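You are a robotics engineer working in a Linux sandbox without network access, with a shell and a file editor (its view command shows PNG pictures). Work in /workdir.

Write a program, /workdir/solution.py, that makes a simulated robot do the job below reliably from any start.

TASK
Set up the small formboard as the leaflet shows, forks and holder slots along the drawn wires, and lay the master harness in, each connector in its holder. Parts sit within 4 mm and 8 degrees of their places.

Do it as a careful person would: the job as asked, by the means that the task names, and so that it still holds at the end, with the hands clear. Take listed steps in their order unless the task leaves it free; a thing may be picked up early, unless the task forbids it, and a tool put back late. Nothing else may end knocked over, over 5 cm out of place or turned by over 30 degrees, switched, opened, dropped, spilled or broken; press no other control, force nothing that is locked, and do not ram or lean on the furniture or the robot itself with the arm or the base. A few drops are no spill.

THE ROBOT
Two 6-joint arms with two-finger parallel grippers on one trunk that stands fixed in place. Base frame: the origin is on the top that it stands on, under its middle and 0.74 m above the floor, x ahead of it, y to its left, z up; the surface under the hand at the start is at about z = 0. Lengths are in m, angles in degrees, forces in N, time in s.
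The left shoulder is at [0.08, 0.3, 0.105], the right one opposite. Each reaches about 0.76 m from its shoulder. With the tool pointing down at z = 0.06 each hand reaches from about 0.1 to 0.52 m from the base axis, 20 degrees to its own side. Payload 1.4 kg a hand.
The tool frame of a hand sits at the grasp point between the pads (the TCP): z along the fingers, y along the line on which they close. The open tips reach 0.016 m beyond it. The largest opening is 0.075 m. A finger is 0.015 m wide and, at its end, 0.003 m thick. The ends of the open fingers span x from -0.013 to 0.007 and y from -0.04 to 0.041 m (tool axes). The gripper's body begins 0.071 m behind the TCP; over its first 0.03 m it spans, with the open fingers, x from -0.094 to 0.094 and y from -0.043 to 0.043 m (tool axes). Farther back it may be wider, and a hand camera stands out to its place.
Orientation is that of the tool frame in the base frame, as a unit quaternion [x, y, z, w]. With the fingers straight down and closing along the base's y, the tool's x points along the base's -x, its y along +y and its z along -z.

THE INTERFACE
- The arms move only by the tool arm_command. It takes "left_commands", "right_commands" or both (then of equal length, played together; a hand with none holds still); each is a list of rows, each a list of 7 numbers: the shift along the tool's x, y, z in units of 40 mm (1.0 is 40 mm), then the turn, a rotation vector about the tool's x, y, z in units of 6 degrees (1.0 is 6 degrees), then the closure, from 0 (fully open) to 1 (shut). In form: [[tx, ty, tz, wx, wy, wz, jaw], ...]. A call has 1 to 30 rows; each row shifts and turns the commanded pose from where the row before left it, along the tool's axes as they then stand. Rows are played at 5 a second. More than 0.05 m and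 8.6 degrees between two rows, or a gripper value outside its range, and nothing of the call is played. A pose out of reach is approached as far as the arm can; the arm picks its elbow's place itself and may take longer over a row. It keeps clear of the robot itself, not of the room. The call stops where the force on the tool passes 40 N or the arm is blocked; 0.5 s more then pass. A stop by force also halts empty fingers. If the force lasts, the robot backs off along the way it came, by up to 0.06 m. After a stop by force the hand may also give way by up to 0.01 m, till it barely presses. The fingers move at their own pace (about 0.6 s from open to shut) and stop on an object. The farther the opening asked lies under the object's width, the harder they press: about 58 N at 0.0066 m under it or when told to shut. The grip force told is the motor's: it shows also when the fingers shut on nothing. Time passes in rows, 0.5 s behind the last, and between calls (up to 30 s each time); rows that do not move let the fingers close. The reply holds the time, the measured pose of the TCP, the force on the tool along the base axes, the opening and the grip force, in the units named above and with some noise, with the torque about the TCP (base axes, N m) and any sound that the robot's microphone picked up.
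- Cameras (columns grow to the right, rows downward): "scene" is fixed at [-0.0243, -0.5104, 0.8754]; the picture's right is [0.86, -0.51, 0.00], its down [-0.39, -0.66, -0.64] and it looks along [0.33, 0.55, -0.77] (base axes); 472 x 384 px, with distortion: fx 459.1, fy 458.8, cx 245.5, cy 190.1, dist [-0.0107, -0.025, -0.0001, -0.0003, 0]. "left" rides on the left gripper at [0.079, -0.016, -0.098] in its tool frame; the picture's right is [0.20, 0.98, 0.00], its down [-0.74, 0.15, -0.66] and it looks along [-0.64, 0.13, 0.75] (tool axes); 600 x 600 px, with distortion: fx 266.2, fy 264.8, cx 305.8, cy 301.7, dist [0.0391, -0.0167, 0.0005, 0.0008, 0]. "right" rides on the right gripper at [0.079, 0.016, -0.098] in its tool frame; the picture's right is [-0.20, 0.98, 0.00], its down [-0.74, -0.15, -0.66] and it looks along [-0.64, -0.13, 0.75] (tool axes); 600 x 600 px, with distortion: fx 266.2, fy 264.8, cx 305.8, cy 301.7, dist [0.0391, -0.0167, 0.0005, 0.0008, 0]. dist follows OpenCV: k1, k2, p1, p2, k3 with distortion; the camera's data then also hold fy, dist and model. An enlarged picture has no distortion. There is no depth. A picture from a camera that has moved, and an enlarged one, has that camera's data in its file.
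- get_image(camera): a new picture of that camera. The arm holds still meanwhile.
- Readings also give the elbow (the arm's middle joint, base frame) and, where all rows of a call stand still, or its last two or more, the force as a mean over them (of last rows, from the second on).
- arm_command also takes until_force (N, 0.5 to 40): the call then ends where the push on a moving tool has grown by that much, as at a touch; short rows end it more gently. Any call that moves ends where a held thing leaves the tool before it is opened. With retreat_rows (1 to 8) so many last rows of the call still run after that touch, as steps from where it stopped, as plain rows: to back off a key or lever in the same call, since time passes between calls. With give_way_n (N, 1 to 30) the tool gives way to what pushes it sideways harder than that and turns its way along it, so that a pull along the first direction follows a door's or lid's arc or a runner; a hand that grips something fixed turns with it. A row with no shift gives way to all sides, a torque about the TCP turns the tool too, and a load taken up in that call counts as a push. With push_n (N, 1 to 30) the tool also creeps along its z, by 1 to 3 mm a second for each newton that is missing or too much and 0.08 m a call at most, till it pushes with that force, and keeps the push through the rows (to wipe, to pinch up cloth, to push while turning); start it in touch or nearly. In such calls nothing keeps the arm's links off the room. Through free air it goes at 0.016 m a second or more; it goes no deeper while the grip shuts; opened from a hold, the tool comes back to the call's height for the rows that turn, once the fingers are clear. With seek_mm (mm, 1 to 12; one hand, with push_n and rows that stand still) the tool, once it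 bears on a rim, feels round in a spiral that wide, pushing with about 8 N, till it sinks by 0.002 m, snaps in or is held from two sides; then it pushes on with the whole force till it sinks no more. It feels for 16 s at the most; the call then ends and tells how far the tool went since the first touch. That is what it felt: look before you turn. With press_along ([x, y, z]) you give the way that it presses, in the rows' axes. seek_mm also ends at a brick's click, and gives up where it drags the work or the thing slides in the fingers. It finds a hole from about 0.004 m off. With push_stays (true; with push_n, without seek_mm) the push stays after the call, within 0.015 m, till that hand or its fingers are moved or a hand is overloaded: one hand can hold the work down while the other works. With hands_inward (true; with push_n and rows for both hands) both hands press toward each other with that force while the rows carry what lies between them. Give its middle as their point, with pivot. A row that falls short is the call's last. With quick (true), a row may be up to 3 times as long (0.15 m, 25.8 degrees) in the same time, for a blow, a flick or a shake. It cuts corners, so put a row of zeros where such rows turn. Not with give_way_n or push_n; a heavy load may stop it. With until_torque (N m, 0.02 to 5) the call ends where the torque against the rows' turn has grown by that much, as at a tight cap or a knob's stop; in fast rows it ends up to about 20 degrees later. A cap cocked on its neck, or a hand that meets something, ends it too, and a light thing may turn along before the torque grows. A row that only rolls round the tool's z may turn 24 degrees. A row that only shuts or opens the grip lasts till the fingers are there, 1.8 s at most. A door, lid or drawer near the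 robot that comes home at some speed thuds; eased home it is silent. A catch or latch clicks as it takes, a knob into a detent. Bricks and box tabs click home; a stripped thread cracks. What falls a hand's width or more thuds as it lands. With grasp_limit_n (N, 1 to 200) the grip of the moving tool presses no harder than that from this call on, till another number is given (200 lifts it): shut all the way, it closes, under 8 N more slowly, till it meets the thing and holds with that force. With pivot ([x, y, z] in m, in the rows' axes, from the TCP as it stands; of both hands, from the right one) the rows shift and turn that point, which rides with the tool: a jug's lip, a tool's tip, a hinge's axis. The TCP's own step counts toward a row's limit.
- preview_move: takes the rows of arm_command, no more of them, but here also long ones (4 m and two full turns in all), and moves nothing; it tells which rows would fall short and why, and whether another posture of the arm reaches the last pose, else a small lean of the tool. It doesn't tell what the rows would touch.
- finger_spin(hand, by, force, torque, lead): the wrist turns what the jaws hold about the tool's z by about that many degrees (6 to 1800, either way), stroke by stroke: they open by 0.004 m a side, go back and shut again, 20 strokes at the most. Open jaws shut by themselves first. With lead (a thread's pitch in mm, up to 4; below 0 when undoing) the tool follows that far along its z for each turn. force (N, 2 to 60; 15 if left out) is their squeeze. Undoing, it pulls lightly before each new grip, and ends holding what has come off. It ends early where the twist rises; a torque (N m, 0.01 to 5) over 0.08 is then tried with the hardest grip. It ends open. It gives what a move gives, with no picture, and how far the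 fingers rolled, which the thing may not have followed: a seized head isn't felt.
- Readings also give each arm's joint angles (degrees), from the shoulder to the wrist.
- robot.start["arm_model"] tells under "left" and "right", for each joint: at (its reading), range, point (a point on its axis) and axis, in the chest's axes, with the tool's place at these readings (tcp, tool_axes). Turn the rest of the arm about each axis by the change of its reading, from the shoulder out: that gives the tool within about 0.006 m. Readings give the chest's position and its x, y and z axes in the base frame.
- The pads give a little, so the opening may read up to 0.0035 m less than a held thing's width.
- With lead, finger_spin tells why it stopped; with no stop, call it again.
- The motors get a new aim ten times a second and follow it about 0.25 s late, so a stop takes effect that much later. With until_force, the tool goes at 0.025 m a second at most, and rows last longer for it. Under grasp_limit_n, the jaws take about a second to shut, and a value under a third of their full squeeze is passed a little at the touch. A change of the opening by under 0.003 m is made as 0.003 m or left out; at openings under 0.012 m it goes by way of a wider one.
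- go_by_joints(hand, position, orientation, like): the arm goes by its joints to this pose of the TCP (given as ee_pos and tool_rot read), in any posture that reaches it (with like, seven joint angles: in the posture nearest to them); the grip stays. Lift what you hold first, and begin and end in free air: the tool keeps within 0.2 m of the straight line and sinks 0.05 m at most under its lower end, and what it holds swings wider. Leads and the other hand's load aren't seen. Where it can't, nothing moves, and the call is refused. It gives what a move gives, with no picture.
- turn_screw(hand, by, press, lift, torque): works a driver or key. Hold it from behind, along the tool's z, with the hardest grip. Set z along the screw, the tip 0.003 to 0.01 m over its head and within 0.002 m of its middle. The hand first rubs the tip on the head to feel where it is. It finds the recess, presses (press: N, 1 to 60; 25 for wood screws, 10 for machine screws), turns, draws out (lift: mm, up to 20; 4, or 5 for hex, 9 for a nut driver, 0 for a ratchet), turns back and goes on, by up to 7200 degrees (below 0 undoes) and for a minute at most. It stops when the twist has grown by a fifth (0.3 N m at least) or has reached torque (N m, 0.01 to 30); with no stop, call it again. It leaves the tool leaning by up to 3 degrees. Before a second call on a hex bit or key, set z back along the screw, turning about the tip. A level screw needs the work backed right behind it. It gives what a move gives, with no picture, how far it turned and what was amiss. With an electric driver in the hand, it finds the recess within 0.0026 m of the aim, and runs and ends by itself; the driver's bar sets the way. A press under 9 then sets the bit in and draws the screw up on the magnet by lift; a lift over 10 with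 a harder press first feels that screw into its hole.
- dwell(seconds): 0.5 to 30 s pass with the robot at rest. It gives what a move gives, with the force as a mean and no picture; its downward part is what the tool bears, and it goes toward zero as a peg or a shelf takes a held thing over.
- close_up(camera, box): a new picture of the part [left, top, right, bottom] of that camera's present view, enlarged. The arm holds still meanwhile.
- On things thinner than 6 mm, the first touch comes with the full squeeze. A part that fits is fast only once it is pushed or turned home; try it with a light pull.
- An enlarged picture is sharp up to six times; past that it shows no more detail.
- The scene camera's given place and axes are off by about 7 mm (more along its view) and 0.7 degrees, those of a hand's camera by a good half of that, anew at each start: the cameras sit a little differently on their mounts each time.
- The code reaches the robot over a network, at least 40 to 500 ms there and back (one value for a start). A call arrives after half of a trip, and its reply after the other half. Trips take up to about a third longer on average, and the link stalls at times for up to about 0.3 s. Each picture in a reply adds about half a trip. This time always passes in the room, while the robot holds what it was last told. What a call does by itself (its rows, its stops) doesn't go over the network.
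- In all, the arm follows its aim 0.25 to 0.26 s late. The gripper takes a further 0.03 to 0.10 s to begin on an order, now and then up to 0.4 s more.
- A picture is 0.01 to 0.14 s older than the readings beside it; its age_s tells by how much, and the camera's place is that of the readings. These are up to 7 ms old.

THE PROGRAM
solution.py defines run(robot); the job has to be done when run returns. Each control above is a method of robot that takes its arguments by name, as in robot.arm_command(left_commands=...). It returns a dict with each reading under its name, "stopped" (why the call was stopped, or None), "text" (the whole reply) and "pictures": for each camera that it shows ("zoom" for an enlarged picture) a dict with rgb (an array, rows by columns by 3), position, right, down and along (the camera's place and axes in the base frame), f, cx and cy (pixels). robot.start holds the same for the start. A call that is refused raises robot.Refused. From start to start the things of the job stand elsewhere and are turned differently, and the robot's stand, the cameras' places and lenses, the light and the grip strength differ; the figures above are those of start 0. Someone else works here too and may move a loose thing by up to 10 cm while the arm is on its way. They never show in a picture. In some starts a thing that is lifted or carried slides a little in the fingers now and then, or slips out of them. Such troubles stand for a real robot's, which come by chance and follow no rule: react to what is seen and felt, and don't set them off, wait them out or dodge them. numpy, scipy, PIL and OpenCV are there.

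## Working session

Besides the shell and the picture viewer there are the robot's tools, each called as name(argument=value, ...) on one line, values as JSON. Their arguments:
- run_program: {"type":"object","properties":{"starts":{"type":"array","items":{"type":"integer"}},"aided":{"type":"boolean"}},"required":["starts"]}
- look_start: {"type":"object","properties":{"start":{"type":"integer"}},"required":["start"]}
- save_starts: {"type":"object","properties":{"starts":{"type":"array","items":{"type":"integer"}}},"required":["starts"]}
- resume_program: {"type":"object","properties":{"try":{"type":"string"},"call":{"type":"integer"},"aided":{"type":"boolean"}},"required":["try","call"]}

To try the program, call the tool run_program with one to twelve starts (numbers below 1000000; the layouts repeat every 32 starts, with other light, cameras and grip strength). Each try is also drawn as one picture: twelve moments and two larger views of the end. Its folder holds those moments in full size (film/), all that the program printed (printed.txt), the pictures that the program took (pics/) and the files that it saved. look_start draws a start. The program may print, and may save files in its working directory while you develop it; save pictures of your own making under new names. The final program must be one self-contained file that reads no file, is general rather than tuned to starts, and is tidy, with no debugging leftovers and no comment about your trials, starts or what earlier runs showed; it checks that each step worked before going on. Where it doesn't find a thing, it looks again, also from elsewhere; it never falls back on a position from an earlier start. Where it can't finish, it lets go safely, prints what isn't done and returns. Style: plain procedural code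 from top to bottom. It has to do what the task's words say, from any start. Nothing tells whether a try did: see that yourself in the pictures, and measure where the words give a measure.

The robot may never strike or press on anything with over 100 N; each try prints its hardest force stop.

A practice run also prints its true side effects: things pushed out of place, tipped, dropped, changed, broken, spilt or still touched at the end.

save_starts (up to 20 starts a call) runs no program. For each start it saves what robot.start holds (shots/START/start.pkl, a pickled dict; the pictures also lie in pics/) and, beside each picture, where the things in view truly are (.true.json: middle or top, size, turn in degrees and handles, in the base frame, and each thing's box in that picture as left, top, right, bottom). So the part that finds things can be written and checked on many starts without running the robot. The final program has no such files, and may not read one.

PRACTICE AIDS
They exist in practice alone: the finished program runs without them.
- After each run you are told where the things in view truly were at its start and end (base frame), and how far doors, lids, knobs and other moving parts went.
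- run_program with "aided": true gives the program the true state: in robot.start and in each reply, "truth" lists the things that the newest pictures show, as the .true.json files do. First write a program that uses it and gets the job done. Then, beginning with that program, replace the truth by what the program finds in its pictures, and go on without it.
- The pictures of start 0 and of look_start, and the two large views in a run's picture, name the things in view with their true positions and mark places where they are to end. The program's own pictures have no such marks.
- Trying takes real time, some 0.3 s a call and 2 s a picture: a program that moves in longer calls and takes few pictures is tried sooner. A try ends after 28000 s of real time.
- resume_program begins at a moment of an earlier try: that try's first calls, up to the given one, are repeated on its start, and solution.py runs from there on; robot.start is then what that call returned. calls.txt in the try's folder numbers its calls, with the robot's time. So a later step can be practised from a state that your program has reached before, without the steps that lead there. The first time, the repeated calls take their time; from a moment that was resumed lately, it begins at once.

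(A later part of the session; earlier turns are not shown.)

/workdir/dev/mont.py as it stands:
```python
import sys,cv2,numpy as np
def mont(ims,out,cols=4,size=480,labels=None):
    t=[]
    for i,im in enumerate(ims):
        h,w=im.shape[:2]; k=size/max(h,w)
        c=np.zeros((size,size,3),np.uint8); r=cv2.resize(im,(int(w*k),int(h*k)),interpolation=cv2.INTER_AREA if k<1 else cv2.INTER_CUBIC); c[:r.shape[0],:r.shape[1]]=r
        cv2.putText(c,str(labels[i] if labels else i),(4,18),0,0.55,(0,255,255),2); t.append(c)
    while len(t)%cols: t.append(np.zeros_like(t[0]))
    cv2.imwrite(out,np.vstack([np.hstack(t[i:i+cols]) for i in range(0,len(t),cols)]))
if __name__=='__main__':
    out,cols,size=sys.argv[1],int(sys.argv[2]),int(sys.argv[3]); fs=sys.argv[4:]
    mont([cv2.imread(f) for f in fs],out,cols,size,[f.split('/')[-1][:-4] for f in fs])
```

```bash
cd /workdir/dev; cat src/10_inspect.py src/11_plan.py
```

```text
# ---------------------------------------------------------------- looking at a part

SEATED, HARNESS_SEATED = 3.5 * MM, 6 * MM


def look_closely(job, arm, point, earlier, obstacles, size=0.09):
    """An enlarged picture of a point from a clear line of sight that differs from the earlier ones."""
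    postures, ways = viewpoints(job, arm, point, (0.14, 0.36))
    ring = point + 0.012 * np.array([(1, 0, 0), (-1, 0, 0), (0, 1, 0), (0, -1, 0), (0, 0, 0.5)])
    hidden = sight_blocked((point + ways)[:, None], ring, obstacles).mean(1)
    costs = 6 * hidden + 8 * length(ways) + 3 * np.abs(unit(ways)[:, 2] - 0.85) + 0.35 * joint_travel(arm, postures)
    for picture in earlier:
        costs += 5 * np.maximum(0.8 - length(unit(ways) - unit(camera_of(picture)[:3, 3] - point)), 0)
    return None if go_to_best(job, arm, postures, costs) is None else take_picture(job, arm, point, size)


def part_view(job, picture, kind, point, others=()):
    """A picture made ready for fitting a part near a point, with a coarse chart of where its colour is."""
    signal, to_camera = colour_signal(picture, kind), inverse(camera_of(picture))
    alike = outline(picture, to_camera @ job.board, mark_pieces(kind), 2)
    for thing in others:
        if thing.kind == kind:
            alike |= outline(picture, to_camera @ thing.pose, KINDS[kind].shape.body, 2)
    if kind == "white":
        alike |= depth_map(picture, leaflet_boxes(job)) < 9
    obstacles = screens(job, picture) + plate_boxes(job) + thing_boxes(others)
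    fingers = finger_boxes(tool_of(picture.arm, picture.joints), picture.opening)
    view = edge_view(picture, signal, False, obstacles + fingers, alike, 0.02 if kind == "white" else 0.07)
    depth, dark = carry_point(to_camera, point)[2], (balanced(picture).max(2) < 40) & (signal < 0.5)
    hidden = alike | dark | gripper_mask(picture, 2 * MM, False) | (depth_map(picture, obstacles) < depth - 0.012)
    view.shrink = depth / picture.f / (1.2 * MM)
    view.chart = cv2.resize(np.where(hidden, 0, 2 * signal - 1).astype(np.float32), None,
                            fx=view.shrink, fy=view.shrink, interpolation=cv2.INTER_AREA)
    return view


def mark_pieces(kind):
    """The marks on the board that could be taken for a part of this kind."""
    if kind == "harness":
        return [tube_piece(*tube) * [1, 1, 0] for tube in TUBES]
    alike = ("post", "yellow") if kind in ("post", "yellow") else (kind,)
    halves = {"fork": (9, 14), "post": (11, 11)}
    return [carry(shift(x * MM, y * MM) @ turn(Z, angle * DEG), loft((0, -u, u, -v, v)))
            for name, x, y, angle in PLACES if name in alike for u, v in [halves.get(name, (22, 20))]]


def chart_overlap(view, kind, poses, slack):
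    """For each pose, the most colour that its silhouette covers when slid a little, and the pixel of its middle."""
    to_camera = inverse(view.camera) @ poses
    middles = project(view, carry_point(to_camera, KINDS[kind].middle))
    anchor = np.round((middles[0] + 0.5) * view.shrink - 0.5)
    pieces = [((project(view, carry(to_camera, piece)) + 0.5) * view.shrink - 0.5 - anchor + 32) * 8
              for piece in KINDS[kind].blob]
    patch = cv2.warpAffine(view.chart, np.column_stack([np.eye(2), 32 + slack - anchor]), (65 + 2 * slack,) * 2)
    scores, slides = [], []
    for index in range(len(poses)):
        mask = np.zeros((65, 65), np.float32)
        for piece in pieces:
            cv2.fillConvexPoly(mask, cv2.convexHull(piece[index].round().astype(np.int32)), 1, shift=3)
        _, score, _, slide = cv2.minMaxLoc(cv2.matchTemplate(patch, mask, cv2.TM_CCORR))
        scores.append(score)
        slides.append(slide)
    return np.array(scores), middles + (np.array(slides) - slack) / view.shrink


def part_guesses(views, kind, point, count):
    """Poses of a part near a point whose silhouettes best cover its colour in all views."""
    turns, middle = KINDS[kind].turns, KINDS[kind].middle
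    poses = shift(*point) @ turns @ shift(*-middle)
    normal, pull, scores, lines = np.tile(0.02 * np.eye(3), (len(poses), 1, 1)), 0.02 * point, 0, []
    for view in views:
        score, pixels = chart_overlap(view, kind, poses, 14)
        ways = unit(pixel_rays(view, pixels) @ view.camera[:3, :3].T)
        across = np.eye(3) - ways[:, :, None] * ways[:, None]
        normal, pull, scores = normal + across, pull + across @ view.camera[:3, 3], scores + score
        lines.append((across, view.camera[:3, 3]))
    middles = np.linalg.solve(normal, pull[..., None])[..., 0]
    for across, eye in lines:
        scores = scores - 12 * length(np.einsum("nij,nj->ni", across, middles - eye)) / MM
    poses = shift(*middles.T) @ turns @ shift(*-middle)
    upright = turns[:, 2, 2] > 0.99
    chosen = []
    for index in np.argsort(-scores - 0.06 * upright * scores.max()):
        if len(chosen) < count and all(pose_gap(poses[index], poses[other])[1] > 24 * DEG for other in chosen):
            chosen.append(index)
    spins = {1: (0, 180), 2: (0,), 4: (0, 30, 60)}[KINDS[kind].symmetry]
    return [poses[index] @ turn(Z, spin * DEG) for index in chosen for spin in spins]


def fit_part(views, kind, guess, covariance, reaches):
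    """Fit a part and rate the fit: by the edges that it explains and by the colour that it covers."""
    fit = fit_shape(views, KINDS[kind].shape, guess, covariance, reaches, noise=spread(0.7 * MM, 0.15 * DEG))
    fit.cover = sum(chart_overlap(sight.view, kind, sight.pose[None], 1)[0][0] for sight in fit.sights)
    fit.score = fit.cover + 2 * fit.count * fit.match
    return fit


def find_part(views, kind, point):
    """The best fit of a part near a point, however it may stand or lie."""
    guesses = part_guesses(views, kind, point, 3 if kind == "post" else 10)
    fits = [fit_part(views, kind, guess, spread(4 * MM, 15 * DEG), (20, 14, 9, 6)) for guess in guesses]
    fits = sorted(fits, key=lambda fit: -fit.score)[:4]
    guesses = [fit.pose for fit in fits] + [fits[0].pose @ turn(Z, spin * DEG) for spin in (90, 180, 270) if kind in HOLDERS]
    fits = [fit_part(views, kind, guess, spread(4 * MM, 15 * DEG), (14, 9, 6, 4, 3, 2)) for guess in guesses]
    return max(fits, key=lambda fit: fit.score)


def middle_of(thing):
    return carry_point(thing.pose, KINDS[thing.kind].middle)


def holes(job):
    """The holes in which a part may wait: each as its plate and its pose on that plate."""
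    return ([("block", shift(x * MM, y * MM)) for x, y in BLOCK_HOLES if job.block is not None]
            + [("board", shift(x * MM, y * MM)) for x, y in SPARE_HOLES])


def at_rest(job, kind, pose):
    """A measured pose, set right by what is known of resting: upright in a hole, or touching the table."""
    tilt = np.arccos(np.clip(pose[2, 2], -1, 1))
    for plate, hole in holes(job) + [("board", shift(x * MM, y * MM)) for _, x, y, _ in PLACES]:
        seat = getattr(job, plate) @ hole
        if tilt < 5 * DEG and length(seat[:3, 3] - pose[:3, 3]) < 4 * MM:
            return seat @ turn(Z, np.round(heading(inverse(seat) @ pose) / (90 * DEG)) * 90 * DEG)
    if tilt < 4 * DEG and pose[2, 3] < (PEG_LENGTH + 6) * MM:
        return laid_flat(pose, PEG_LENGTH * MM)
    lowest = carry(pose, np.vstack(KINDS[kind].shape.pieces))[:, 2].min()
    return shift(z=-lowest) @ pose if lowest < 3 * MM else pose


def is_convincing(fit, kind):
    return fit.match > 0.5 and fit.cover > len(fit.sights) * {"fork": 170, "post": 110}.get(kind, 300)


def nearest_arms(job, point):
    return sorted(job.arms.values(), key=lambda arm: length(point - ARM_BASE[arm.side][:3, 3]))


def inspect(job, kind, point, arms=None):
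    """Look at a point from several sides; return the part of this kind that is there, or None."""
    pictures, fit = [], None
    for arm in arms or nearest_arms(job, point):
        use_arm(job, arm)
        for _ in range(3):
            picture = look_closely(job, arm, point, pictures, plate_boxes(job) + thing_boxes(job.things))
            if picture is None:
                break
            pictures.append(picture)
            views = [part_view(job, picture, kind, point, job.things) for picture in pictures]
            if all((view.chart > 0).sum() < 40 for view in views):
                return None
            if len(views) > 1:
                fit = find_part(views, kind, point)
                if is_convincing(fit, kind) and fit.match > 0.6:
                    break
        if fit is not None:
            break
    if fit is None or not is_convincing(fit, kind):
        return None
    thing = Record(kind=kind, pose=at_rest(job, kind, fit.pose), moves=0)
    if all(length(middle_of(thing) - middle_of(other)) > 0.011 for other in job.things if other.kind != "harness"):
        job.things.append(thing)
        return thing
    return None


def harness_view(job, picture, others):
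    """A picture made ready for fitting the harness: its tubes are black, and its connectors have edges."""
    drawn = outline(picture, inverse(camera_of(picture)) @ job.board, mark_pieces("harness"), 1)
    obstacles = screens(job, picture) + plate_boxes(job) + thing_boxes(others)
    return edge_view(picture, colour_signal(picture, "harness"), gripper_mask(picture, 2 * MM, False), obstacles, drawn)


def farthest_off(kind, pose, seat):
    """How far any bit of a thing at this pose is from where it would be in its seat."""
    balls = KINDS[kind].balls[:, :3]
    return length(carry(pose, balls) - carry(seat, balls)).max()


def fit_harness(job, guess):
    shape = KINDS["harness"].shape
    views = [harness_view(job, picture, job.things) for picture in best_pictures(job, shape, guess)]
    fit = fit_shape(views, shape, guess, spread(4 * MM, 2 * DEG), (8, 6, 4, 3, 2), noise=spread(MM, 0.1 * DEG))
    return Record(pose=fit.pose, match=fit.match if fit.count > 150 else 0.0)


def find_harness(job):
    """Find the harness in the wide pictures: on the table, in its place, or lying across something."""
    seat = job.board @ shift(z=HARNESS_ON_BOARD)
    fits = [fit_harness(job, guess) for guess in [harness_guess(job)] + [seat] * (not empty_places(job, PLACES))]
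    fit = max(fits, key=lambda fit: fit.match)
    note(job, "harness", [round(float(f.match), 2) for f in fits], mmdeg(fit.pose), round(farthest_off("harness", fit.pose, seat) / MM, 1))  # DEV
    if fit.match > 0.3:
        rests = [(seat, HARNESS_SEATED), (laid_flat(fit.pose, HARNESS_ON_TABLE), SEATED)]
        pose = next((rest for rest, slack in rests if farthest_off("harness", fit.pose, rest) < slack), fit.pose)
        job.things.append(Record(kind="harness", pose=pose, moves=0))


def missing_kinds(job):
    """The kinds of all things that haven't been found, once for each."""
    missing = [place[0] for place in PLACES] + ["harness"]
    for thing in job.things + [arm.load for arm in job.arms.values() if arm.load is not None]:
        missing.remove(thing.kind)
    return missing


def find_missing(job):
    """Inspect the spots at which the wide pictures show the colour of something that is missing."""
    if "harness" in missing_kinds(job):
        find_harness(job)
    for group in (HOLDERS + ["fork"], ["post"]):
        kinds = [kind for kind in group if kind in missing_kinds(job)]
        spots = colour_spots(job, kinds) if kinds else {}
        for _ in range(4):
            missing = missing_kinds(job)
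            batch = [(kind, spots[kind].pop(0).point) for kind in kinds for _ in range(missing.count(kind)) if spots[kind]]
            for kind, point in sorted(batch, key=lambda spot: np.arctan2(spot[1][1], spot[1][0] + 0.2)):
                if all(length(point - middle_of(thing)) > 0.015 for thing in job.things):
                    inspect(job, kind, point)


# ---------------------------------------------------------------- planning a move

LIFTS = np.array([0, 10, 22, 38, 55, 72]) * MM
LEAST_CLEARANCE, LEAST_ROOM = 1.2 * MM, -2 * DEG
EXTRA_MOVE, UNKNOWN_WAY_ON = 2.5, 12.0


def way_up(tools):
    """The poses through which the tool leaves a grasp: straight up, and then backward too."""
    ways = np.repeat(tools[..., None, :, :], len(LIFTS), -3)
    ways[..., 2, 3] += LIFTS
    ways[..., :2, 3] -= 0.7 * np.maximum(LIFTS - 0.038, 0)[:, None] * ways[..., :2, 2]
    return ways


def stance_clearance(arm, tools, widths, gap, obstacles):
    """How clear the arm stays at each grasp and on its way there, and the room left in its joints."""
    joints = joints_for(arm, way_up(tools))
    room = joint_room(joints).min(1)
    clearance = np.where(room > LEAST_ROOM, 0.03, -1.0)
    for step, opened in [(0, 1), (0, 0), (1, 0)] + [(step, 1) for step in range(1, len(LIFTS))]:
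        alive = np.flatnonzero(clearance > -2 * MM)
        for part in np.array_split(alive, len(alive) // 400 + 1) if len(alive) else []:
            clearance[part] = np.minimum(clearance[part], arm_clearance(
                arm, joints[part, step], obstacles, widths[part] + 2 * gap * opened))
    return clearance, room


def stance_costs(arm, poses, holds, obstacles):
    """What it costs to stand at each of a thing's poses with each hold; infinite where that can't be."""
    tools = (poses[:, None] @ holds.poses).reshape(-1, 4, 4)
    widths, costs = np.tile(holds.widths, len(poses)), np.full(len(tools), np.inf)
    likely = (tools[:, 2, 2] < -0.3) & (np.abs(tools[:, 2, 1]) < 0.85)
    likely[likely] = joint_room(joints_for(arm, tools[likely])) > LEAST_ROOM
    if likely.any():
        clearance, room = stance_clearance(arm, tools[likely], widths[likely], LEAST_GAP, obstacles)
        costs[likely] = np.where(clearance < LEAST_CLEARANCE, np.inf, 2.5 * np.maximum(1 - clearance / 0.008, 0) ** 2
                                 + 3 * np.maximum(1 - room / (8 * DEG), 0) ** 2 + 2 * np.abs(tools[likely, 2, 1]))
        for setback in arm.setbacks:
            distance, angle = pose_gap(setback, tools[likely])
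            costs[likely] += 5 * np.exp(-(distance / 0.02) ** 2 - (angle / (25 * DEG)) ** 2)
    return costs.reshape(len(poses), len(holds.poses))


def some_of(holds, chosen):
    return Record(poses=holds.poses[chosen], widths=holds.widths[chosen], costs=holds.costs[chosen])


def holds_at(arm, pose, holds, obstacles):
    """Those of the holds that an arm can take on a thing at this pose, with that cost added."""
    costs = holds.costs + stance_costs(arm, pose[None], holds, obstacles)[0]
    return some_of(Record(poses=holds.poses, widths=holds.widths, costs=costs), np.isfinite(costs))


def varied(holds, count):
    """A few of the holds: cheap ones that differ from each other."""
    costs, chosen = holds.costs.copy(), []
    while len(chosen) < min(count, len(costs)):
        chosen.append(costs.argmin())
        distance, angle = pose_gap(holds.poses[chosen[-1]], holds.poses)
        costs += 3 * np.exp(-(distance / 0.007) ** 2 - (angle / (16 * DEG)) ** 2)
        costs[chosen[-1]] = np.inf
    return some_of(holds, np.array(chosen, int))


def hole_stops(plate, hole, count, cost=0.0):
    """The ways in which a thing can sit in a hole. A stop is a pose on a plate, or on the table."""
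    return [Record(plate=plate, pose=hole @ turn(Z, 2 * np.pi * index / count), cost=cost) for index in range(count)]


def place_stops(place):
    kind, x, y, angle = place
    pose = shift(x * MM, y * MM, HARNESS_ON_BOARD * (kind == "harness")) @ turn(Z, angle * DEG)
    return hole_stops("board", pose, KINDS[kind].symmetry)


def stop_poses(job, stops):
    return np.array([stop.pose if stop.plate is None else getattr(job, stop.plate) @ stop.pose for stop in stops])


def sits_at(job, thing, place):
    return place[0] == thing.kind and any(np.allclose(thing.pose, pose, atol=MM) for pose in stop_poses(job, place_stops(place)))


def empty_places(job, places):
    return [place for place in places if not any(sits_at(job, thing, place) for thing in job.things)]


def loose_things(job):
    return [thing for thing in job.things if not any(sits_at(job, thing, place) for place in PLACES + [HARNESS_PLACE])]


def has_room(kind, poses, obstacles, margin):
    """Whether a thing at each pose would keep this far from the obstacles."""
    balls = KINDS[kind].balls
    return box_clearance(carry(poses, balls[:, :3]), balls[:, 3], obstacles) > margin


def on_table(job, kind, poses):
    inland = cv2.erode(job.table, np.ones((15, 15), np.uint8), borderValue=0).astype(np.float32)
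    return map_values(inland, poses, KINDS[kind].balls[::6, :3] / MM).min(1) > 0.5


def floor_obstacles(job, thing):
    bases = [obstacle for arm in job.arms.values() for obstacle in base_boxes(arm)]
    return ROBOT_BOXES + bases + leaflet_boxes(job) + plate_boxes(job) + thing_boxes(others_than(job, thing))


def waiting_stops(job, thing):
    """Where a thing can wait to be grasped anew: a part in a free hole, the harness on the table."""
    if thing.kind == "harness":
        x, y, angle = grid(np.arange(0.2, 0.46, 0.06), np.arange(-0.4, 0.7, 0.05), np.arange(0, 360, 20) * DEG)
        poses = shift(x, y, HARNESS_ON_TABLE) @ turn(Z, angle)
        poses = poses[on_table(job, "harness", poses) & has_room("harness", poses, floor_obstacles(job, thing), 0.02)]
        return [Record(plate=None, pose=pose, cost=2 * length(pose[:3, 3] - thing.pose[:3, 3])) for pose in poses]
    stops = [stop for plate, hole in holes(job) for stop in hole_stops(plate, hole, 4, 1.0 * (plate == "board"))]
    poses = stop_poses(job, stops)
    free = has_room(thing.kind, poses, thing_boxes(others_than(job, thing)), 0.012)
    return [stop for stop, pose, fits in zip(stops, poses, free) if fits and length(pose[:3, 3] - thing.pose[:3, 3]) > 0.01]


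def lying_stops(job, thing, spins):
    """Free spots on the table where a part could lie, best with its peg pointing away from an arm."""
    corners, stops = np.vstack(KINDS[thing.kind].shape.pieces), []
    runway = np.array([(x, y, 0.0) for x in (0.02, -0.02, -0.06, -0.1, -0.14) for y in (-0.015, 0.015)])
    bearing, reach = grid(np.arange(-100, 101, 8) * DEG, np.arange(0.2, 0.56, 0.04))
    for arm, swing in itertools.product(job.arms.values(), np.arange(-120, 121, 30) * DEG):
        spots = shift(*ARM_BASE[arm.side][:2, 3]) @ turn(Z, bearing) @ shift(reach) @ turn(Z, swing)
        clearance = box_clearance(carry(spots, runway), np.full(len(runway), 0.012), floor_obstacles(job, thing))
        costs = 100 * (0.03 - clearance) + 2 * length(spots[:, :3, 3] - thing.pose[:3, 3]) + 2 * abs(swing)
        costs[(clearance < 0.005) | ~on_table(job, thing.kind, spots)] = np.inf
        for _ in range(min(6, np.isfinite(costs).sum())):
            index = costs.argmin()
            for pose in spots[index] @ turn(Y, -90 * DEG) @ turn(Z, spins) @ shift(*-KINDS[thing.kind].middle):
                stops.append(Record(plate=None, pose=shift(z=-carry(pose, corners)[:, 2].min()) @ pose, cost=costs[index]))
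            costs[length(spots[:, :3, 3] - spots[index, :3, 3]) < 0.07] = np.inf
    return [stop for stop in stops if np.isfinite(stop.cost)]


def cheapest_move(job, thing, options, stops, onward=0.0):
    """The cheapest of the options (an arm and its holds) that takes a thing to one of the stops, or None."""
    best = None
    for arm, holds in options if stops else []:
        costs = holds.costs + stance_costs(arm, stop_poses(job, stops), holds, obstacles_for(job, arm, thing))
        costs = costs + np.reshape(onward + np.array([stop.cost for stop in stops]), (-1, 1))
        if costs.size and costs.min() < (np.inf if best is None else best.cost):
            stop, hold = np.unravel_index(costs.argmin(), costs.shape)
            best = Record(thing=thing, arm=arm, grasp=holds.poses[hold], width=holds.widths[hold], stop=stops[stop],
                          cost=costs.min())
    return best


def pick_options(job, thing):
    return [(arm, holds_at(arm, thing.pose, KINDS[thing.kind].grasps, obstacles_for(job, arm, thing)))
            for arm in job.arms.values()]


def least_cost(options):
    return min(holds.costs.min(initial=np.inf) for _, holds in options)


def move_by_waiting_stop(job, thing, options, places):
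    """The best move to a stop from which the thing can go on to the first of the places."""
    stops = waiting_stops(job, thing)
    onward = np.full(len(stops), UNKNOWN_WAY_ON)
    for arm in job.arms.values() if stops and places else []:
        obstacles = obstacles_for(job, arm, thing)
        for goal in stop_poses(job, place_stops(places[0])[:1 if thing.kind == "post" else 2]):
            holds = varied(holds_at(arm, goal, KINDS[thing.kind].grasps, obstacles), 10)
            costs = holds.costs + stance_costs(arm, stop_poses(job, stops), holds, obstacles)
            onward = np.minimum(onward, costs.min(1, initial=np.inf))
    options = [(arm, varied(holds, 30)) for arm, holds in options]
    return cheapest_move(job, thing, options, stops, onward + EXTRA_MOVE * (1 + thing.moves))


def move_by_lying_stop(job, thing, options):
    """The best move that lays a part down, if possible where it can be grasped so as to stand it up."""
    options = [(arm, varied(holds, 12)) for arm, holds in options]
    spins = {round(np.arctan2(pose[0, 1], pose[1, 1]) / DEG) % 180 for _, holds in options for pose in holds.poses}
    stops = lying_stops(job, thing, np.array([spin + flip for spin in spins for flip in (0, 180)]) * DEG)
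    grasps, onward = KINDS[thing.kind].grasps, np.full(len(stops), UNKNOWN_WAY_ON)
    steep = some_of(grasps, np.abs(grasps.poses[:, 2, 2] + np.cos(40 * DEG)) < 0.01)
    for arm in job.arms.values():
        obstacles = obstacles_for(job, arm, thing)
        for index, stop in enumerate(stops):
            holds = varied(some_of(steep, np.abs((stop.pose @ steep.poses)[:, 2, 1]) < 0.1), 10)
            onward[index] = holds_at(arm, stop.pose, holds, obstacles).costs.min(initial=onward[index])
    return cheapest_move(job, thing, options, stops, onward + UNKNOWN_WAY_ON + EXTRA_MOVE * (1 + thing.moves))


def plan_move(job, thing, options, places):
    """The next move for a thing: straight to one of the places if that is good enough, else to a stop."""
    if not np.isfinite(least_cost(options)):
        return None
    loose = thing_boxes([other for other in loose_things(job) if other is not thing])
    places = [place for place in places
              if place[0] == thing.kind and has_room(thing.kind, stop_poses(job, place_stops(place)), loose, MM).all()]
    moves = [cheapest_move(job, thing, options, [stop for place in places for stop in place_stops(place)])]
    if moves[0] is None or moves[0].cost > least_cost(options) + 1.5 + EXTRA_MOVE * (1 + thing.moves):
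        moves.append(move_by_waiting_stop(job, thing, options, places))
    if not any(moves) and thing.kind != "harness":
        moves.append(move_by_lying_stop(job, thing, options))
    return min(filter(None, moves), key=lambda move: move.cost, default=None)


def next_move(job, places):
    """The next move toward filling the places: first what has strayed onto the board, last what is in the way."""
    loose = loose_things(job)
    wanted = [thing for thing in loose if thing.kind in [place[0] for place in places]]
    waiting = [getattr(job, plate) @ hole for plate, hole in holes(job)]
    strays = [thing for thing in loose if on_plate(middle_of(thing)[None], job.board, BOARD_HALF)[0]
              and min(length(hole[:3, 3] - thing.pose[:3, 3]) for hole in waiting) > 4 * MM]
    neighbours = [thing for thing in loose if thing.moves == 0
                  and any(0 < length(middle_of(thing) - middle_of(other)) < 0.11 for other in wanted + strays)]
    for things in (strays, [thing for thing in wanted if thing.moves], wanted, neighbours):
        for thing, options in sorted([(thing, pick_options(job, thing)) for thing in things], key=lambda pair: least_cost(pair[1])):
            move = plan_move(job, thing, options, places)
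            if move is not None:
                return move
    return None
```

```bash
cd /workdir/dev; cat src/12_handle.py src/19_main.py; cat rec.py; cat tails/t2.py
```

```text
# ---------------------------------------------------------------- measuring at the work

def in_axes_of(pose, covariance):
    """A covariance that is given along the outer axes, in the axes of this pose."""
    turned = np.kron(np.eye(2), pose[:3, :3])
    return turned.T @ covariance @ turned


def fit_from_here(job, arm, thing, guesses, covariance, reaches=(20, 14, 9, 6, 4, 3, 2)):
    """Take a picture of a thing and fit it from each guess, the likeliest first; return the best fit, if it is good."""
    others, middle = others_than(job, thing), carry_point(guesses[0], KINDS[thing.kind].middle)
    if thing.kind == "harness":
        picture = take_picture(job, arm)
        view = harness_view(job, picture, others)
        fits = [fit_shape([view], KINDS["harness"].shape, guess, in_axes_of(guess, covariance), reaches[1:]) for guess in guesses]
        scores = [fit.count for fit in fits]
    else:
        picture = take_picture(job, arm, middle - 0.006 * guesses[0][:3, 2], 0.09)
        view = part_view(job, picture, thing.kind, middle, others)
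        fits = [fit_part([view], thing.kind, guess, in_axes_of(guess, covariance), reaches) for guess in guesses]
        scores = [fit.score for fit in fits]
    scores[0] += 0.08 * abs(scores[0])
    fit = fits[np.argmax(scores)]
    keep(job, "fit", picture=picture, thing=thing, pose=fit.pose, guesses=guesses, covariance=covariance)  # DEV
    note(job, "    fit", " ".join(f"{f.match:.2f}" for f in fits[:6]), "|", round(fit.match, 2), round(fit.count), round(getattr(fit, "cover", 0)), mmdeg(inverse(guesses[0]) @ fit.pose))  # DEV
    return fit if fit.match > 0.35 and fit.count > 30 else None


def measure_load(job, arm):
    """Find how a thing lies in the fingers; where the picture doesn't tell, that stays as it was."""
    thing, tool = arm.load, tool_of(arm)
    known, eye = tool @ thing.in_hand, (tool @ mount_of(arm))[:3, 3]
    sight = unit(known[:3, 3] - eye)
    slides = [(0, 0, 0), (0, 7, 0), (6, 3, 0), (-6, 3, 0), (0, 3, 12), (0, 3, -12)]
    spins = (0, -30, 30) if thing.kind == "post" and abs(sight @ known[:3, 2]) < 0.9 else (0,)
    guesses = [tool @ shift(x * MM, 0, z * MM) @ turn(Y, angle * DEG) @ thing.in_hand @ turn(Z, spin * DEG)
               for x, z, angle in slides for spin in spins]
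    turning = np.array([4, 4, 4] if thing.kind == "harness" else [0.25, 6, 0.25]) * DEG
    covariance = in_axes_of(inverse(tool), spread([3 * MM, 1.2 * MM, 3 * MM], turning))
    covariance[3:, 3:] += (len(spins) > 1) * (20 * DEG) ** 2 * np.outer(known[:3, 2], known[:3, 2])
    fit = fit_from_here(job, arm, thing, guesses, covariance)
    if fit is None:
        note(job, "    in hand: UNSEEN")  # DEV
        return
    known = tool_of(arm) @ thing.in_hand
    moved = carry_point(fit.pose, KINDS[thing.kind].middle) - carry_point(known, KINDS[thing.kind].middle)
    has_slid = (length(np.cross(moved, sight)) > 2.5 * MM or length(moved) > 5 * MM
                or length(np.cross(fit.pose[:3, 2], known[:3, 2])) > 5 * DEG)
    doubtful_depth = 0.0 if has_slid or thing.kind == "harness" else 0.5 * (moved @ sight)
    note(job, "    in hand: across", round(length(np.cross(moved, sight)) / MM, 1), "along", round(moved @ sight / MM, 1), "slid" * bool(has_slid))  # DEV
    thing.in_hand = inverse(tool_of(arm)) @ shift(*-doubtful_depth * sight) @ fit.pose


def measure_seat(job, arm, stop):
    """Where a stop is, as this arm sees its plate from here; None if the plate isn't there."""
    if stop.plate is None:
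        return stop.pose
    picture, pose = take_picture(job, arm), getattr(job, stop.plate)
    view = plate_view(picture, screens(job, picture) + thing_boxes(job.things))
    fit = fit_shape([view], BOARD if stop.plate == "board" else BLOCK, pose, spread(2 * MM, 0.5 * DEG), (8, 6, 4, 3, 2, 2))
    keep(job, "plate", picture=picture, plate=stop.plate, pose=fit.pose)  # DEV
    note(job, "    plate", round(fit.match, 2), round(fit.count), mmdeg(inverse(pose @ stop.pose) @ fit.pose @ stop.pose))  # DEV
    return fit.pose @ stop.pose if fit.match > 0.5 and fit.count > 40 else None


# ---------------------------------------------------------------- taking a thing up

GAPS = np.array([8 * MM, 5.5 * MM, LEAST_GAP])
STILL = [np.zeros(6)]


def lose(job, thing, pose):
    """Give up what is known of a thing, but for the pose near which to look for it."""
    note(job, "  LOST", thing.kind, np.round(pose[:3, 3], 3))  # DEV
    thing.pose, job.things = pose, others_than(job, thing)
    job.lost.append(thing)


def widest_gap(job, arm, thing, tool, width):
    """The widest gap beside a thing with which the fingers keep clear at a grasp, and how clear."""
    obstacles, gaps = obstacles_for(job, arm, thing), GAPS[-1:] if width < THIN else GAPS
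    clearance = np.array([stance_clearance(arm, tool[None], np.array([width]), gap, obstacles)[0][0] for gap in gaps])
    best = np.argmax(np.minimum(clearance, gaps / 2))
    return gaps[best], clearance[best]


def is_holding(job, arm):
    """Whether the load is still between the fingers; one that has left them is given up as lost."""
    if arm.load is not None and job.reply[arm.side + "_width"] < max(arm.opening - 8 * MM, 1.5 * MM):
        lose(job, arm.load, tool_of(arm) @ arm.load.in_hand)
        arm.load = None
    return arm.load is not None


def rise(job, arm, way):
    """Lift the hand along its way up from wherever on it it is: gently at first."""
    ahead = [pose for pose in way if pose[2, 3] > tool_of(arm)[2, 3] + 2 * MM]
    for poses, speed in ((ahead[:-3], 0.18), (ahead[-3:], 0.4)):
        if poses:
            follow(job, arm, poses, speed)


def present_pose(job, arm, thing):
    """The pose of a thing as this arm sees it from here, or None if it isn't where it was."""
    fit = fit_from_here(job, arm, thing, [thing.pose], spread([3 * MM, 3 * MM, 0.8 * MM], np.array([1.5, 1.5, 4]) * DEG))
    return None if fit is None else fit.pose


def close_in(job, arm, thing, way, width):
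    """Go down around a thing, making sure that it is still there, and shut the fingers; return whether they have it."""
    if follow(job, arm, way[-2:1:-1], 0.3) or settle(job, arm, way[2]) > 4 * MM:
        note(job, "  blocked above", state(job, arm, way[2]))  # DEV
        return False
    pose = present_pose(job, arm, thing)
    note(job, "  above", state(job, arm, way[2]), pose is not None and round(pose_gap(pose, thing.pose)[0] / MM, 1))  # DEV
    if pose is None or pose_gap(pose, thing.pose)[0] > 5 * MM:
        return False
    if follow(job, arm, way[:1], 0.15) or settle(job, arm, way[0]) > 4 * MM:
        note(job, "  blocked", state(job, arm, way[0]))  # DEV
        return False
    note(job, "  down", state(job, arm, way[0]))  # DEV
    opening, arm.load = arm.opening, thing
    is_caught = -4.5 * MM < set_opening(job, arm, width) - width < 3 * MM
    note(job, "  shut", state(job, arm, way[0]))  # DEV
    if not is_caught:
        arm.load = None
        set_opening(job, arm, opening)
    return is_caught


def take_up(job, move):
    """Look at a thing from above, grasp it and lift it; return whether it is in the hand."""
    arm, thing = move.arm, move.thing
    way = way_up(thing.pose @ move.grasp)
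    above = joints_for(arm, way[-1])
    is_roomy = arm_clearance(arm, above[None], obstacles_for(job, arm), FULL_OPENING)[0] > TRAVEL_MARGIN
    if not use_arm(job, arm):
        return False
    arm.opening = FULL_OPENING if is_roomy else move.width + 2 * LEAST_GAP
    if not travel(job, arm, above):
        return False
    pose = present_pose(job, arm, thing)
    if pose is None:
        lose(job, thing, thing.pose)
        return False
    thing.pose, thing.in_hand, way = pose, inverse(move.grasp), way_up(pose @ move.grasp)
    gap, clearance = widest_gap(job, arm, thing, way[0], move.width)
    note(job, "  gap", gap, round(clearance * 1000, 1))  # DEV
    if clearance < 0:
        return False
    set_opening(job, arm, move.width + 2 * gap)
    if close_in(job, arm, thing, way, move.width):
        job.things = others_than(job, thing)
    else:
        lose(job, thing, thing.pose)
    rise(job, arm, way)
    note(job, "  lifted", state(job, arm, way[-1]))  # DEV
    return is_holding(job, arm)


# ---------------------------------------------------------------- putting a thing down

def press_down(job, arm, goal, **options):
    """Press the load down lightly; return how far the tool stays above its goal."""
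    play(job, arm, STILL * 6, push_n=9.0, press_along=(-tool_of(arm)[2, :3]).tolist(), **options)
    note(job, "  pressed", options, state(job, arm, goal))  # DEV
    return tool_of(arm)[2, 3] - goal[2, 3]


def let_go(job, arm):
    """Take the weight of the arm off the load, open the fingers and lift the hand away."""
    way = way_up(tool_of(arm))
    gap, _ = widest_gap(job, arm, arm.load, way[0], arm.opening)
    bearing = np.clip(job.reply[arm.side + "_force"][2] / 3, 0, 5) * MM
    play(job, arm, [np.append(way[0][2, :3] * bearing, np.zeros(3))] + STILL)
    note(job, "  eased", state(job, arm, way[0]))  # DEV
    arm.load = None
    set_opening(job, arm, max(arm.opening, job.reply[arm.side + "_width"]) + 2 * gap)
    note(job, "  opened", gap, state(job, arm, way[0]))  # DEV
    rise(job, arm, way)


def is_seated(job, arm, thing, stop):
    """Look whether a thing sits all the way down at a stop, and the right way round."""
    seat = measure_seat(job, arm, stop)
    if seat is None:
        return False
    guesses = [shift(z=height * MM) @ seat for height in range(0, 15, 2)]
    guesses += [seat @ turn(Z, spin * DEG) for spin in range(90, 360 // KINDS[thing.kind].symmetry, 90)]
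    fit = fit_from_here(job, arm, thing, guesses, spread([0.5 * MM, 0.5 * MM, MM], DEG), (9, 6, 4, 3, 2))
    note(job, "    seated within", fit and round(farthest_off(thing.kind, fit.pose, seat) / MM, 1))  # DEV
    return fit is not None and farthest_off(thing.kind, fit.pose, seat) < SEATED


def lower_into(job, arm, stop):
    """From above a stop, measure the load and its seat and bring the two together; return whether it went in."""
    thing = arm.load
    entry = 0.0 if stop.plate is None else 27 * MM if thing.kind == "harness" else PEG_LENGTH * MM
    way = way_up(stop_poses(job, [stop])[0] @ inverse(thing.in_hand))
    waypoints = [pose for pose in way[::-1] if way[0][2, 3] + entry + 16 * MM < pose[2, 3] < tool_of(arm)[2, 3] - 5 * MM]
    if follow(job, arm, waypoints + [shift(z=entry + 14 * MM) @ way[0]]) or not is_holding(job, arm):
        return False
    seat = measure_seat(job, arm, stop)
    if seat is None:
        return False
    measure_load(job, arm)
    goal = seat @ inverse(thing.in_hand)
    if widest_gap(job, arm, thing, goal, arm.opening)[1] < -MM or follow(job, arm, [shift(z=entry + 4 * MM) @ goal], 0.2):
        return False
    settle(job, arm, shift(z=entry + 4 * MM) @ goal, 0.5 * MM)
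    note(job, "  entry", state(job, arm, shift(z=entry + 4 * MM) @ goal))  # DEV
    follow(job, arm, [shift(z=-1.5 * MM) @ goal], 0.05, until_force=10.0)
    note(job, "  lowered", state(job, arm, goal))  # DEV
    if not is_holding(job, arm) or stop.plate is None:
        return is_holding(job, arm)
    return press_down(job, arm, goal) < 7 * MM or press_down(job, arm, goal, seek_mm=5.0) < 7 * MM


def put_down(job, arm, stop):
    """Take the load to a stop, leave it there and look at it; return whether it was left there."""
    thing, seat = arm.load, stop_poses(job, [stop])[0]
    arrived = travel(job, arm, joints_for(arm, way_up(seat @ inverse(thing.in_hand))[-1]))
    if not is_holding(job, arm) or not arrived:
        return False
    for _ in range(2):
        if lower_into(job, arm, stop):
            let_go(job, arm)
            thing.pose, thing.moves = seat, thing.moves + 1
            if stop.plate is not None and thing.kind != "harness" and is_seated(job, arm, thing, stop):
                job.things.append(thing)
            else:
                lose(job, thing, seat)
            return True
        if not is_holding(job, arm):
            break
    rise(job, arm, way_up(seat @ inverse(thing.in_hand)))
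    return False


def lay_down(job, arm, tool):
    """Lower the load toward a pose of the tool till it touches, and let go of it."""
    thing, way = arm.load, way_up(tool)
    arrived = travel(job, arm, joints_for(arm, way[-1]))
    if is_holding(job, arm) and arrived:
        follow(job, arm, [*way[-2:0:-1], shift(z=-MM) @ tool], 0.12, until_force=8.0)
    if is_holding(job, arm) and arrived:
        pose = tool_of(arm) @ thing.in_hand
        let_go(job, arm)
        lose(job, thing, pose)


def put_back(job, arm, width):
    """Leave the load where it was taken from or, failing that, on a free spot of the table."""
    thing = arm.load
    lay_down(job, arm, thing.pose @ inverse(thing.in_hand))
    for _ in range(3):
        if not is_holding(job, arm):
            return
        options = present_hold(arm, width)
        move = (move_by_waiting_stop(job, thing, options, []) if thing.kind == "harness"
                else move_by_lying_stop(job, thing, options))
        if move is not None:
            arm.setbacks.append(stop_poses(job, [move.stop])[0] @ move.grasp)
            lay_down(job, arm, arm.setbacks[-1])


def present_hold(arm, width):
    return [(arm, Record(poses=inverse(arm.load.in_hand)[None], widths=np.array([width]), costs=np.zeros(1)))]


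def make_move(job, move, places):
    """Take a thing up and bring it on, choosing its stop anew by how it has come to lie in the fingers.

    Each pose of the tool at which something fails is kept as a setback, which later plans avoid.
    """
    arm, thing = move.arm, move.thing
    note(job, describe(job, move))  # DEV
    if not take_up(job, move):
        note(job, "  SETBACK not taken")  # DEV
        arm.setbacks.append(thing.pose @ move.grasp)
        return
    for _ in range(4):
        measure_load(job, arm)
        onward = plan_move(job, thing, present_hold(arm, move.width), places)
        note(job, " ", onward and describe(job, onward))  # DEV
        if onward is None:
            break
        if put_down(job, arm, onward.stop) or not is_holding(job, arm):
            return
        note(job, "  SETBACK not put")  # DEV
        arm.setbacks.append(stop_poses(job, [onward.stop])[0] @ onward.grasp)
    note(job, "  SETBACK put back")  # DEV
    arm.setbacks.append(thing.pose @ move.grasp)
    put_back(job, arm, move.width)


# ---------------------------------------------------------------- the job

JOB = [None]  # DEV


def new_job(robot):
    return Record(robot=robot, reply=robot.start, arms={side: new_arm(robot.start, side) for side in SIDES},
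                  random=np.random.default_rng(0), board=None, block=None, leaflet=None, table=None,
                  things=[], lost=[], sightings=[], pictures=[])


def find_fixtures(job):
    if job.block is None:
        find_block(job)
    if job.leaflet is None:
        find_leaflet(job)


def look_around(job):
    """Calibrate the arms and find everything on the table; return whether the board was found."""
    if not all(calibrate_arm(job, arm) for arm in job.arms.values()):
        return False
    find_fixtures(job)
    for side in SIDES[::-1]:
        survey(job, job.arms[side])
    find_fixtures(job)
    find_table(job)
    find_missing(job)
    search(job)
    return True


def search(job, around=None):
    """Take new pictures of the table, or of its part around a point, for as long as something is missing."""
    for _ in range(1 if around is not None else 2):
        if missing_kinds(job):
            note(job, "SEARCH", missing_kinds(job), around)  # DEV
            job.pictures = []
            for arm in job.arms.values() if around is None else nearest_arms(job, around):
                survey(job, arm, around)
            find_missing(job)


def find_lost(job):
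    """Look for what has been lost from sight: where it was last, then around there, then everywhere."""
    while job.lost:
        thing, known = job.lost.pop(), len(job.things)
        if thing.kind == "harness" or inspect(job, thing.kind, middle_of(thing)) is None:
            search(job, middle_of(thing))
            search(job)
        for found in job.things[known:]:
            found.moves = thing.moves


def next_places(job):
    """The empty places of the first step that isn't done."""
    return next(filter(None, (empty_places(job, places) for places in STEPS + [[HARNESS_PLACE]])), [])


def work(job):
    """Make one move after another. Where there is none, find all loose things anew before giving up."""
    dead_ends = 0
    for _ in range(70):
        places = next_places(job)
        if not places or dead_ends > 3 or any(arm.load is not None for arm in job.arms.values()):
            return
        move = next_move(job, places)
        if move is None:
            note(job, "STUCK")  # DEV
            dead_ends += 1
            for thing in loose_things(job):
                job.things = others_than(job, thing)
            search(job)
        else:
            make_move(job, move, places)
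            find_lost(job)


def run(robot):
    job = new_job(robot)
    JOB[0] = job  # DEV
    if not look_around(job):
        print("Nothing is done: the board wasn't found.")
        return
    say(job, "missing", missing_kinds(job), time.process_time())  # DEV
    save_job(job, "job.pkl")  # DEV
    work(job)
    for arm in job.arms.values():
        park(job, arm)
    undone = [place[0] for place in empty_places(job, PLACES + [HARNESS_PLACE])]
    print("Not in place: " + ", ".join(undone) if undone else "The formboard is set up and the harness is laid in.")
# ---- dev only: recording and replay
import pickle, os, time, sys, json, glob, traceback
class Recorder:
    def __init__(self, robot):
        self.robot=robot; self.start=robot.start; self.Refused=robot.Refused; self.n=0; self.truth=robot.start.get('truth')
        self.alltruth=list(self.truth or []); self.f=open('rec.pkl','wb'); pickle.dump(dict(robot.start),self.f); self.t=0; self.cpu=time.process_time()
    def __getattr__(self,name):
        def call(**k):
            self.n+=1
            try: r=getattr(self.robot,name)(**k)
            except self.Refused as e:
                pickle.dump((name,k,str(e)),self.f); self.f.flush(); raise
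            light=dict(r); self.t=r.get('t',self.t)
            if r.get('truth') is not None: self.truth=r['truth']; self.alltruth+=r['truth']
            light['pictures']={c:{**p,'rgb':None} for c,p in r.get('pictures',{}).items()}
            pickle.dump((name,k,light),self.f); self.f.flush()
            return r
        return call
class EndOfLog(BaseException): pass
class Replay:
    class Refused(Exception): pass
    def __init__(self,folder,strict=False,stop=None):
        self.folder=folder; self.log=[]; self.n=0; self.t=0; self.strict=strict; self.stop=stop; self.drift=False
        with open(folder+'/rec.pkl','rb') as f:
            self.start=pickle.load(f)
            while True:
                try: self.log.append(pickle.load(f))
                except Exception: break
        self.truth=self.start.get('truth')
    def reply(self,n):
        r=self.log[n-1][2]
        if isinstance(r,str): raise self.Refused(r)
        r=dict(r); r['pictures']={c:{**p,'rgb':cv2.imread(f'{self.folder}/pics/{n:03d}_{c}.png')[...,::-1].copy()} for c,p in r['pictures'].items()}
        return r
    def __getattr__(self,name):
        def call(**k):
            if self.n>=len(self.log) or self.n==self.stop: raise EndOfLog()
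            self.n+=1; nm,kk,r=self.log[self.n-1]
            if nm!=name or set(kk)!=set(k): print('replay diverged at',self.n,nm,name); raise EndOfLog()
            if kk!=k and not self.drift: self.drift=True; print('replay: arguments differ from call',self.n)
            r=self.reply(self.n); self.t=r.get('t',self.t)
            if r.get('truth') is not None: self.truth=r['truth']
            return r
        return call
def save_job(job,name):
    robot=job.robot; job.robot=None; pickle.dump(job,open(name,'wb')); job.robot=robot
def say(job,*a):
    print(f'[{job.robot.n} {job.robot.t:.0f}s]',*a,flush=True)
def mmdeg(T):
    t=to_twist(T); return np.r_[t[:3]*1000,t[3:]/DEG].round(1).tolist()
def note(job,*a):
    """to log.txt only"""
    line=' '.join(map(str,(f'[{getattr(job.robot,"n",0)} {getattr(job.robot,"t",0):.0f}s]',)+a))
    if isinstance(job.robot,Recorder): open('log.txt','a').write(line+'\n')
    else: print(line)
def keep(job,name,**k):
    """save light data of one vision step for offline work"""
    if isinstance(job.robot,Recorder):
        robot,pics=job.robot,job.pictures; job.robot=None; job.pictures=[]
        os.makedirs('k',exist_ok=True); pickle.dump(Record(job=job,**k),open(f'k/{robot.n:04d}_{name}.pkl','wb')); job.robot,job.pictures=robot,pics
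def describe(job,m):
    T=m.thing.pose@m.grasp; S=stop_poses(job,[m.stop])[0]; U=S@m.grasp
    tl=lambda T:round(np.degrees(np.arccos(np.clip(-T[2,2],-1,1)))*(-1 if T[2,0]>0 else 1))
    return f"{m.thing.kind} {np.round(m.thing.pose[:3,3],3)} t{np.degrees(np.arccos(m.thing.pose[2,2].clip(-1,1))):.0f} {m.arm.side[0]} w{m.width*1000:.0f} tool {tl(T)}>{tl(U)} -> {m.stop.plate} {np.round(m.stop.pose[:2,3]*1000).astype(int)} {heading(m.stop.pose)/DEG:.0f} c{m.cost:.1f}"
def state(job,arm,goal):
    d=tool_of(arm)[:3,3]-goal[:3,3]; r=job.reply
    extra=[l for l in r['text'].splitlines() if not l.startswith(('t:','left_','right_','chest','left joints allow','right joints allow','stops so far'))]
    return f"off {np.round(d*1000,1)} ang {pose_gap(tool_of(arm),goal)[1]/DEG:.1f} F {r[arm.side+'_force']} w {r[arm.side+'_width']} {extra or ''}"
_run=run
def run(robot):
    try: _run(Recorder(robot))
    except Exception: traceback.print_exc(file=sys.stdout)
    job=JOB[0]; log=open('log.txt').read() if os.path.exists('log.txt') else ''
    say(job,'end cpu',round(time.process_time()),{k:log.count(k) for k in ('LOST','SETBACK','SEARCH','STUCK','UNSEEN','slid','seek_mm')})
```

```bash
cd /workdir/dev; cat body.py; echo ------; cat body2.py; echo -----; cat dbg.py; echo ----; cat plansim.py
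```

```text
import sys; args=sys.argv[1:]
exec(open('/workdir/dev/dbg.py').read())
import re
for run in [os.path.basename(p) for a in args for p in sorted(glob.glob('/workdir/runs/'+a))]:
    if not os.path.exists(f'/workdir/runs/{run}/job.pkl'): continue
    R=Replay('/workdir/runs/'+run); job=load_job(f'/workdir/runs/{run}/job.pkl')
    for n,(name,k,r) in enumerate(R.log,1):
        if isinstance(r,str): print(run,n,'REFUSED',r); continue
        if name!='arm_command': continue
        lines=[l for l in r['text'].splitlines() if not l.startswith(('t:','left_','right_','chest','left joints allow','right joints allow','stops so far')) and 'as was asked' not in l and 'push' not in l[:30]]
        if not any('reach' in l or 'block' in l or 'stopped' in l for l in lines): continue
        side='left' if 'left_commands' in k else 'right'; arm=job.arms[side]
        q=solve_joints(side,read_tool(r,side),NO_ERRORS); links=link_poses(side,q,NO_ERRORS)
        hand,spr=hand_balls(arm); c=carry(links[3],hand[:,:3])+spr[:,None]*links[3][:3,1]*r[side+'_width']
        out=[]
        for nm,bs in (('trunk',ROBOT_BOXES),('ownbase',base_boxes(Record(side=side,errors=NO_ERRORS)))):
            out.append((nm,'hand',round(float(box_clearance(c[None],hand[:,3],bs)[0])*1000,1),[round(float(box_clearance(carry(l,b[:,:3])[None],b[:,3],bs)[0])*1000,1) for l,b in zip(links,LINK_BALLS)]))
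        print(run,n,side,links[3][:3,3].round(3),(q/DEG).round(0),out,r[side+'_force'],'\n     ',' | '.join(lines)[:260])
------
exec(open('/workdir/dev/dbg.py').read())
for run,ns in (('012_start0',[403,405,406,407]),('011_start1',[186]),('012_start2',[589,446]),('011_start14',[405]),('012_start0',[417])):
    R=Replay('/workdir/runs/'+run); job=load_job(f'/workdir/runs/{run}/job.pkl')
    for n in ns:
        name,k,r=R.log[n-1]
        if name!='arm_command': continue
        side='left' if 'left_commands' in k else 'right'; arm=job.arms[side]; oth='left' if side=='right' else 'right'
        q=solve_joints(side,read_tool(r,side),NO_ERRORS); qo=solve_joints(oth,read_tool(r,oth),NO_ERRORS)
        print(run,n,side,(q/DEG).round(),(qo/DEG).round(),r[side+'_force'],r[side+'_moment'],r[side+'_width'],'other F',r[oth+'_force'])
        for lab,E,Eo in (('nominal',NO_ERRORS,NO_ERRORS),('calib',arm.errors,job.arms[oth].errors)):
            links=link_poses(side,q,E)
            hand,spr=hand_balls(arm); c=carry(links[3],hand[:,:3])+spr[:,None]*links[3][:3,1]*r[side+'_width']
            for nm,bs in (('trunk',ROBOT_BOXES),('ownbase',base_boxes(Record(side=side,errors=E))),('othbase',base_boxes(Record(side=oth,errors=Eo))),('otharm',arm_boxes(Record(side=oth,errors=Eo),qo))):
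                d=box_clearance(c[:,None],hand[:1,3]*0,bs); d=np.array([box_clearance(c[i][None,None],hand[i:i+1,3],bs)[0] for i in range(len(c))]); i=d.argmin()
                L=[round(float(box_clearance(carry(l,b[:,:3])[None],b[:,3],bs)[0])*1000,1) for l,b in zip(links,LINK_BALLS)]
                if min(d[i]*1000,*L[1:])<29.9: print('    ',lab,nm,round(d[i]*1000,1),(hand[i]*1000).round(),c[i].round(3),L)
-----
import sys; sys.path.insert(0,'/workdir/dev')
src=open('/workdir/dev/sol.py').read()+open('/workdir/dev/rec.py').read()
exec(compile(src,'/workdir/dev/solrec.py','exec'))
open('/workdir/dev/solrec.py','w').write(src)
from mont import mont
np.set_printoptions(suppress=True,linewidth=200)
def load_job(f): return pickle.load(open(f,'rb'))
def draw_fit(picture,fit,im=None,k=1):
    im=picture.rgb[...,::-1].copy() if im is None else im
    if fit is None: return im
    ss=[s for s in fit.sights if np.allclose(s.view.camera,camera_of(picture),atol=2e-3) and s.view.f==picture.f] or fit.sights[:len(fit.sights)==1]
    for p,m in (zip(ss[0].edges.pixels,ss[0].edges.matched) if ss else []):
        cv2.circle(im,(int(p[0]*8),int(p[1]*8)),8*k,(0,255,0) if m>0.4 else (255,0,255),-1,cv2.LINE_AA,3)
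    return im
def draw_shape(picture,shape,pose,im=None,col=(0,255,255),k=1):
    im=picture.rgb[...,::-1].copy() if im is None else im
    local=inverse(camera_of(picture))@pose
    idx,_,_=visible_edges(shape,local); P=carry(local,shape.points[idx]); P=P[P[:,2]>0.02]
    for p in np.clip(project(picture,P),-999,1999): cv2.circle(im,(int(p[0]*8),int(p[1]*8)),6*k,col,-1,cv2.LINE_AA,3)
    return im
def show(ims,cols=4,size=450,labels=None,out='/workdir/dev/v/m.png'): mont(ims,out,cols,size,labels)
----
import sys; args=sys.argv[1:]
exec(open('/workdir/dev/dbg.py').read())
verbose='-v' in args
for run in [p for a in args if a!='-v' for p in sorted(glob.glob('/workdir/runs/'+a))]:
    if not os.path.exists(run+'/job.pkl'): continue
    job=load_job(run+'/job.pkl'); job.robot=Record(n=0,t=0); job.pictures=[]; t=time.time(); log=[]
    for arm in job.arms.values(): arm.joints=PARKED[arm.side]
    for i in range(40):
        places=next_places(job)
        if not places: break
        m=next_move(job,places)
        if m is None: log.append('STUCK '+str([p[0] for p in places])); break
        if verbose or m.cost>4 or m.width<THIN: log.append(describe(job,m))
        m.thing.pose=stop_poses(job,[m.stop])[0]; m.thing.moves+=1
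    print(os.path.basename(run),'moves',i,'left',len(empty_places(job,PLACES+[HARNESS_PLACE])),f'{time.time()-t:.0f}s',*['\n    '+l for l in log],flush=True)
```

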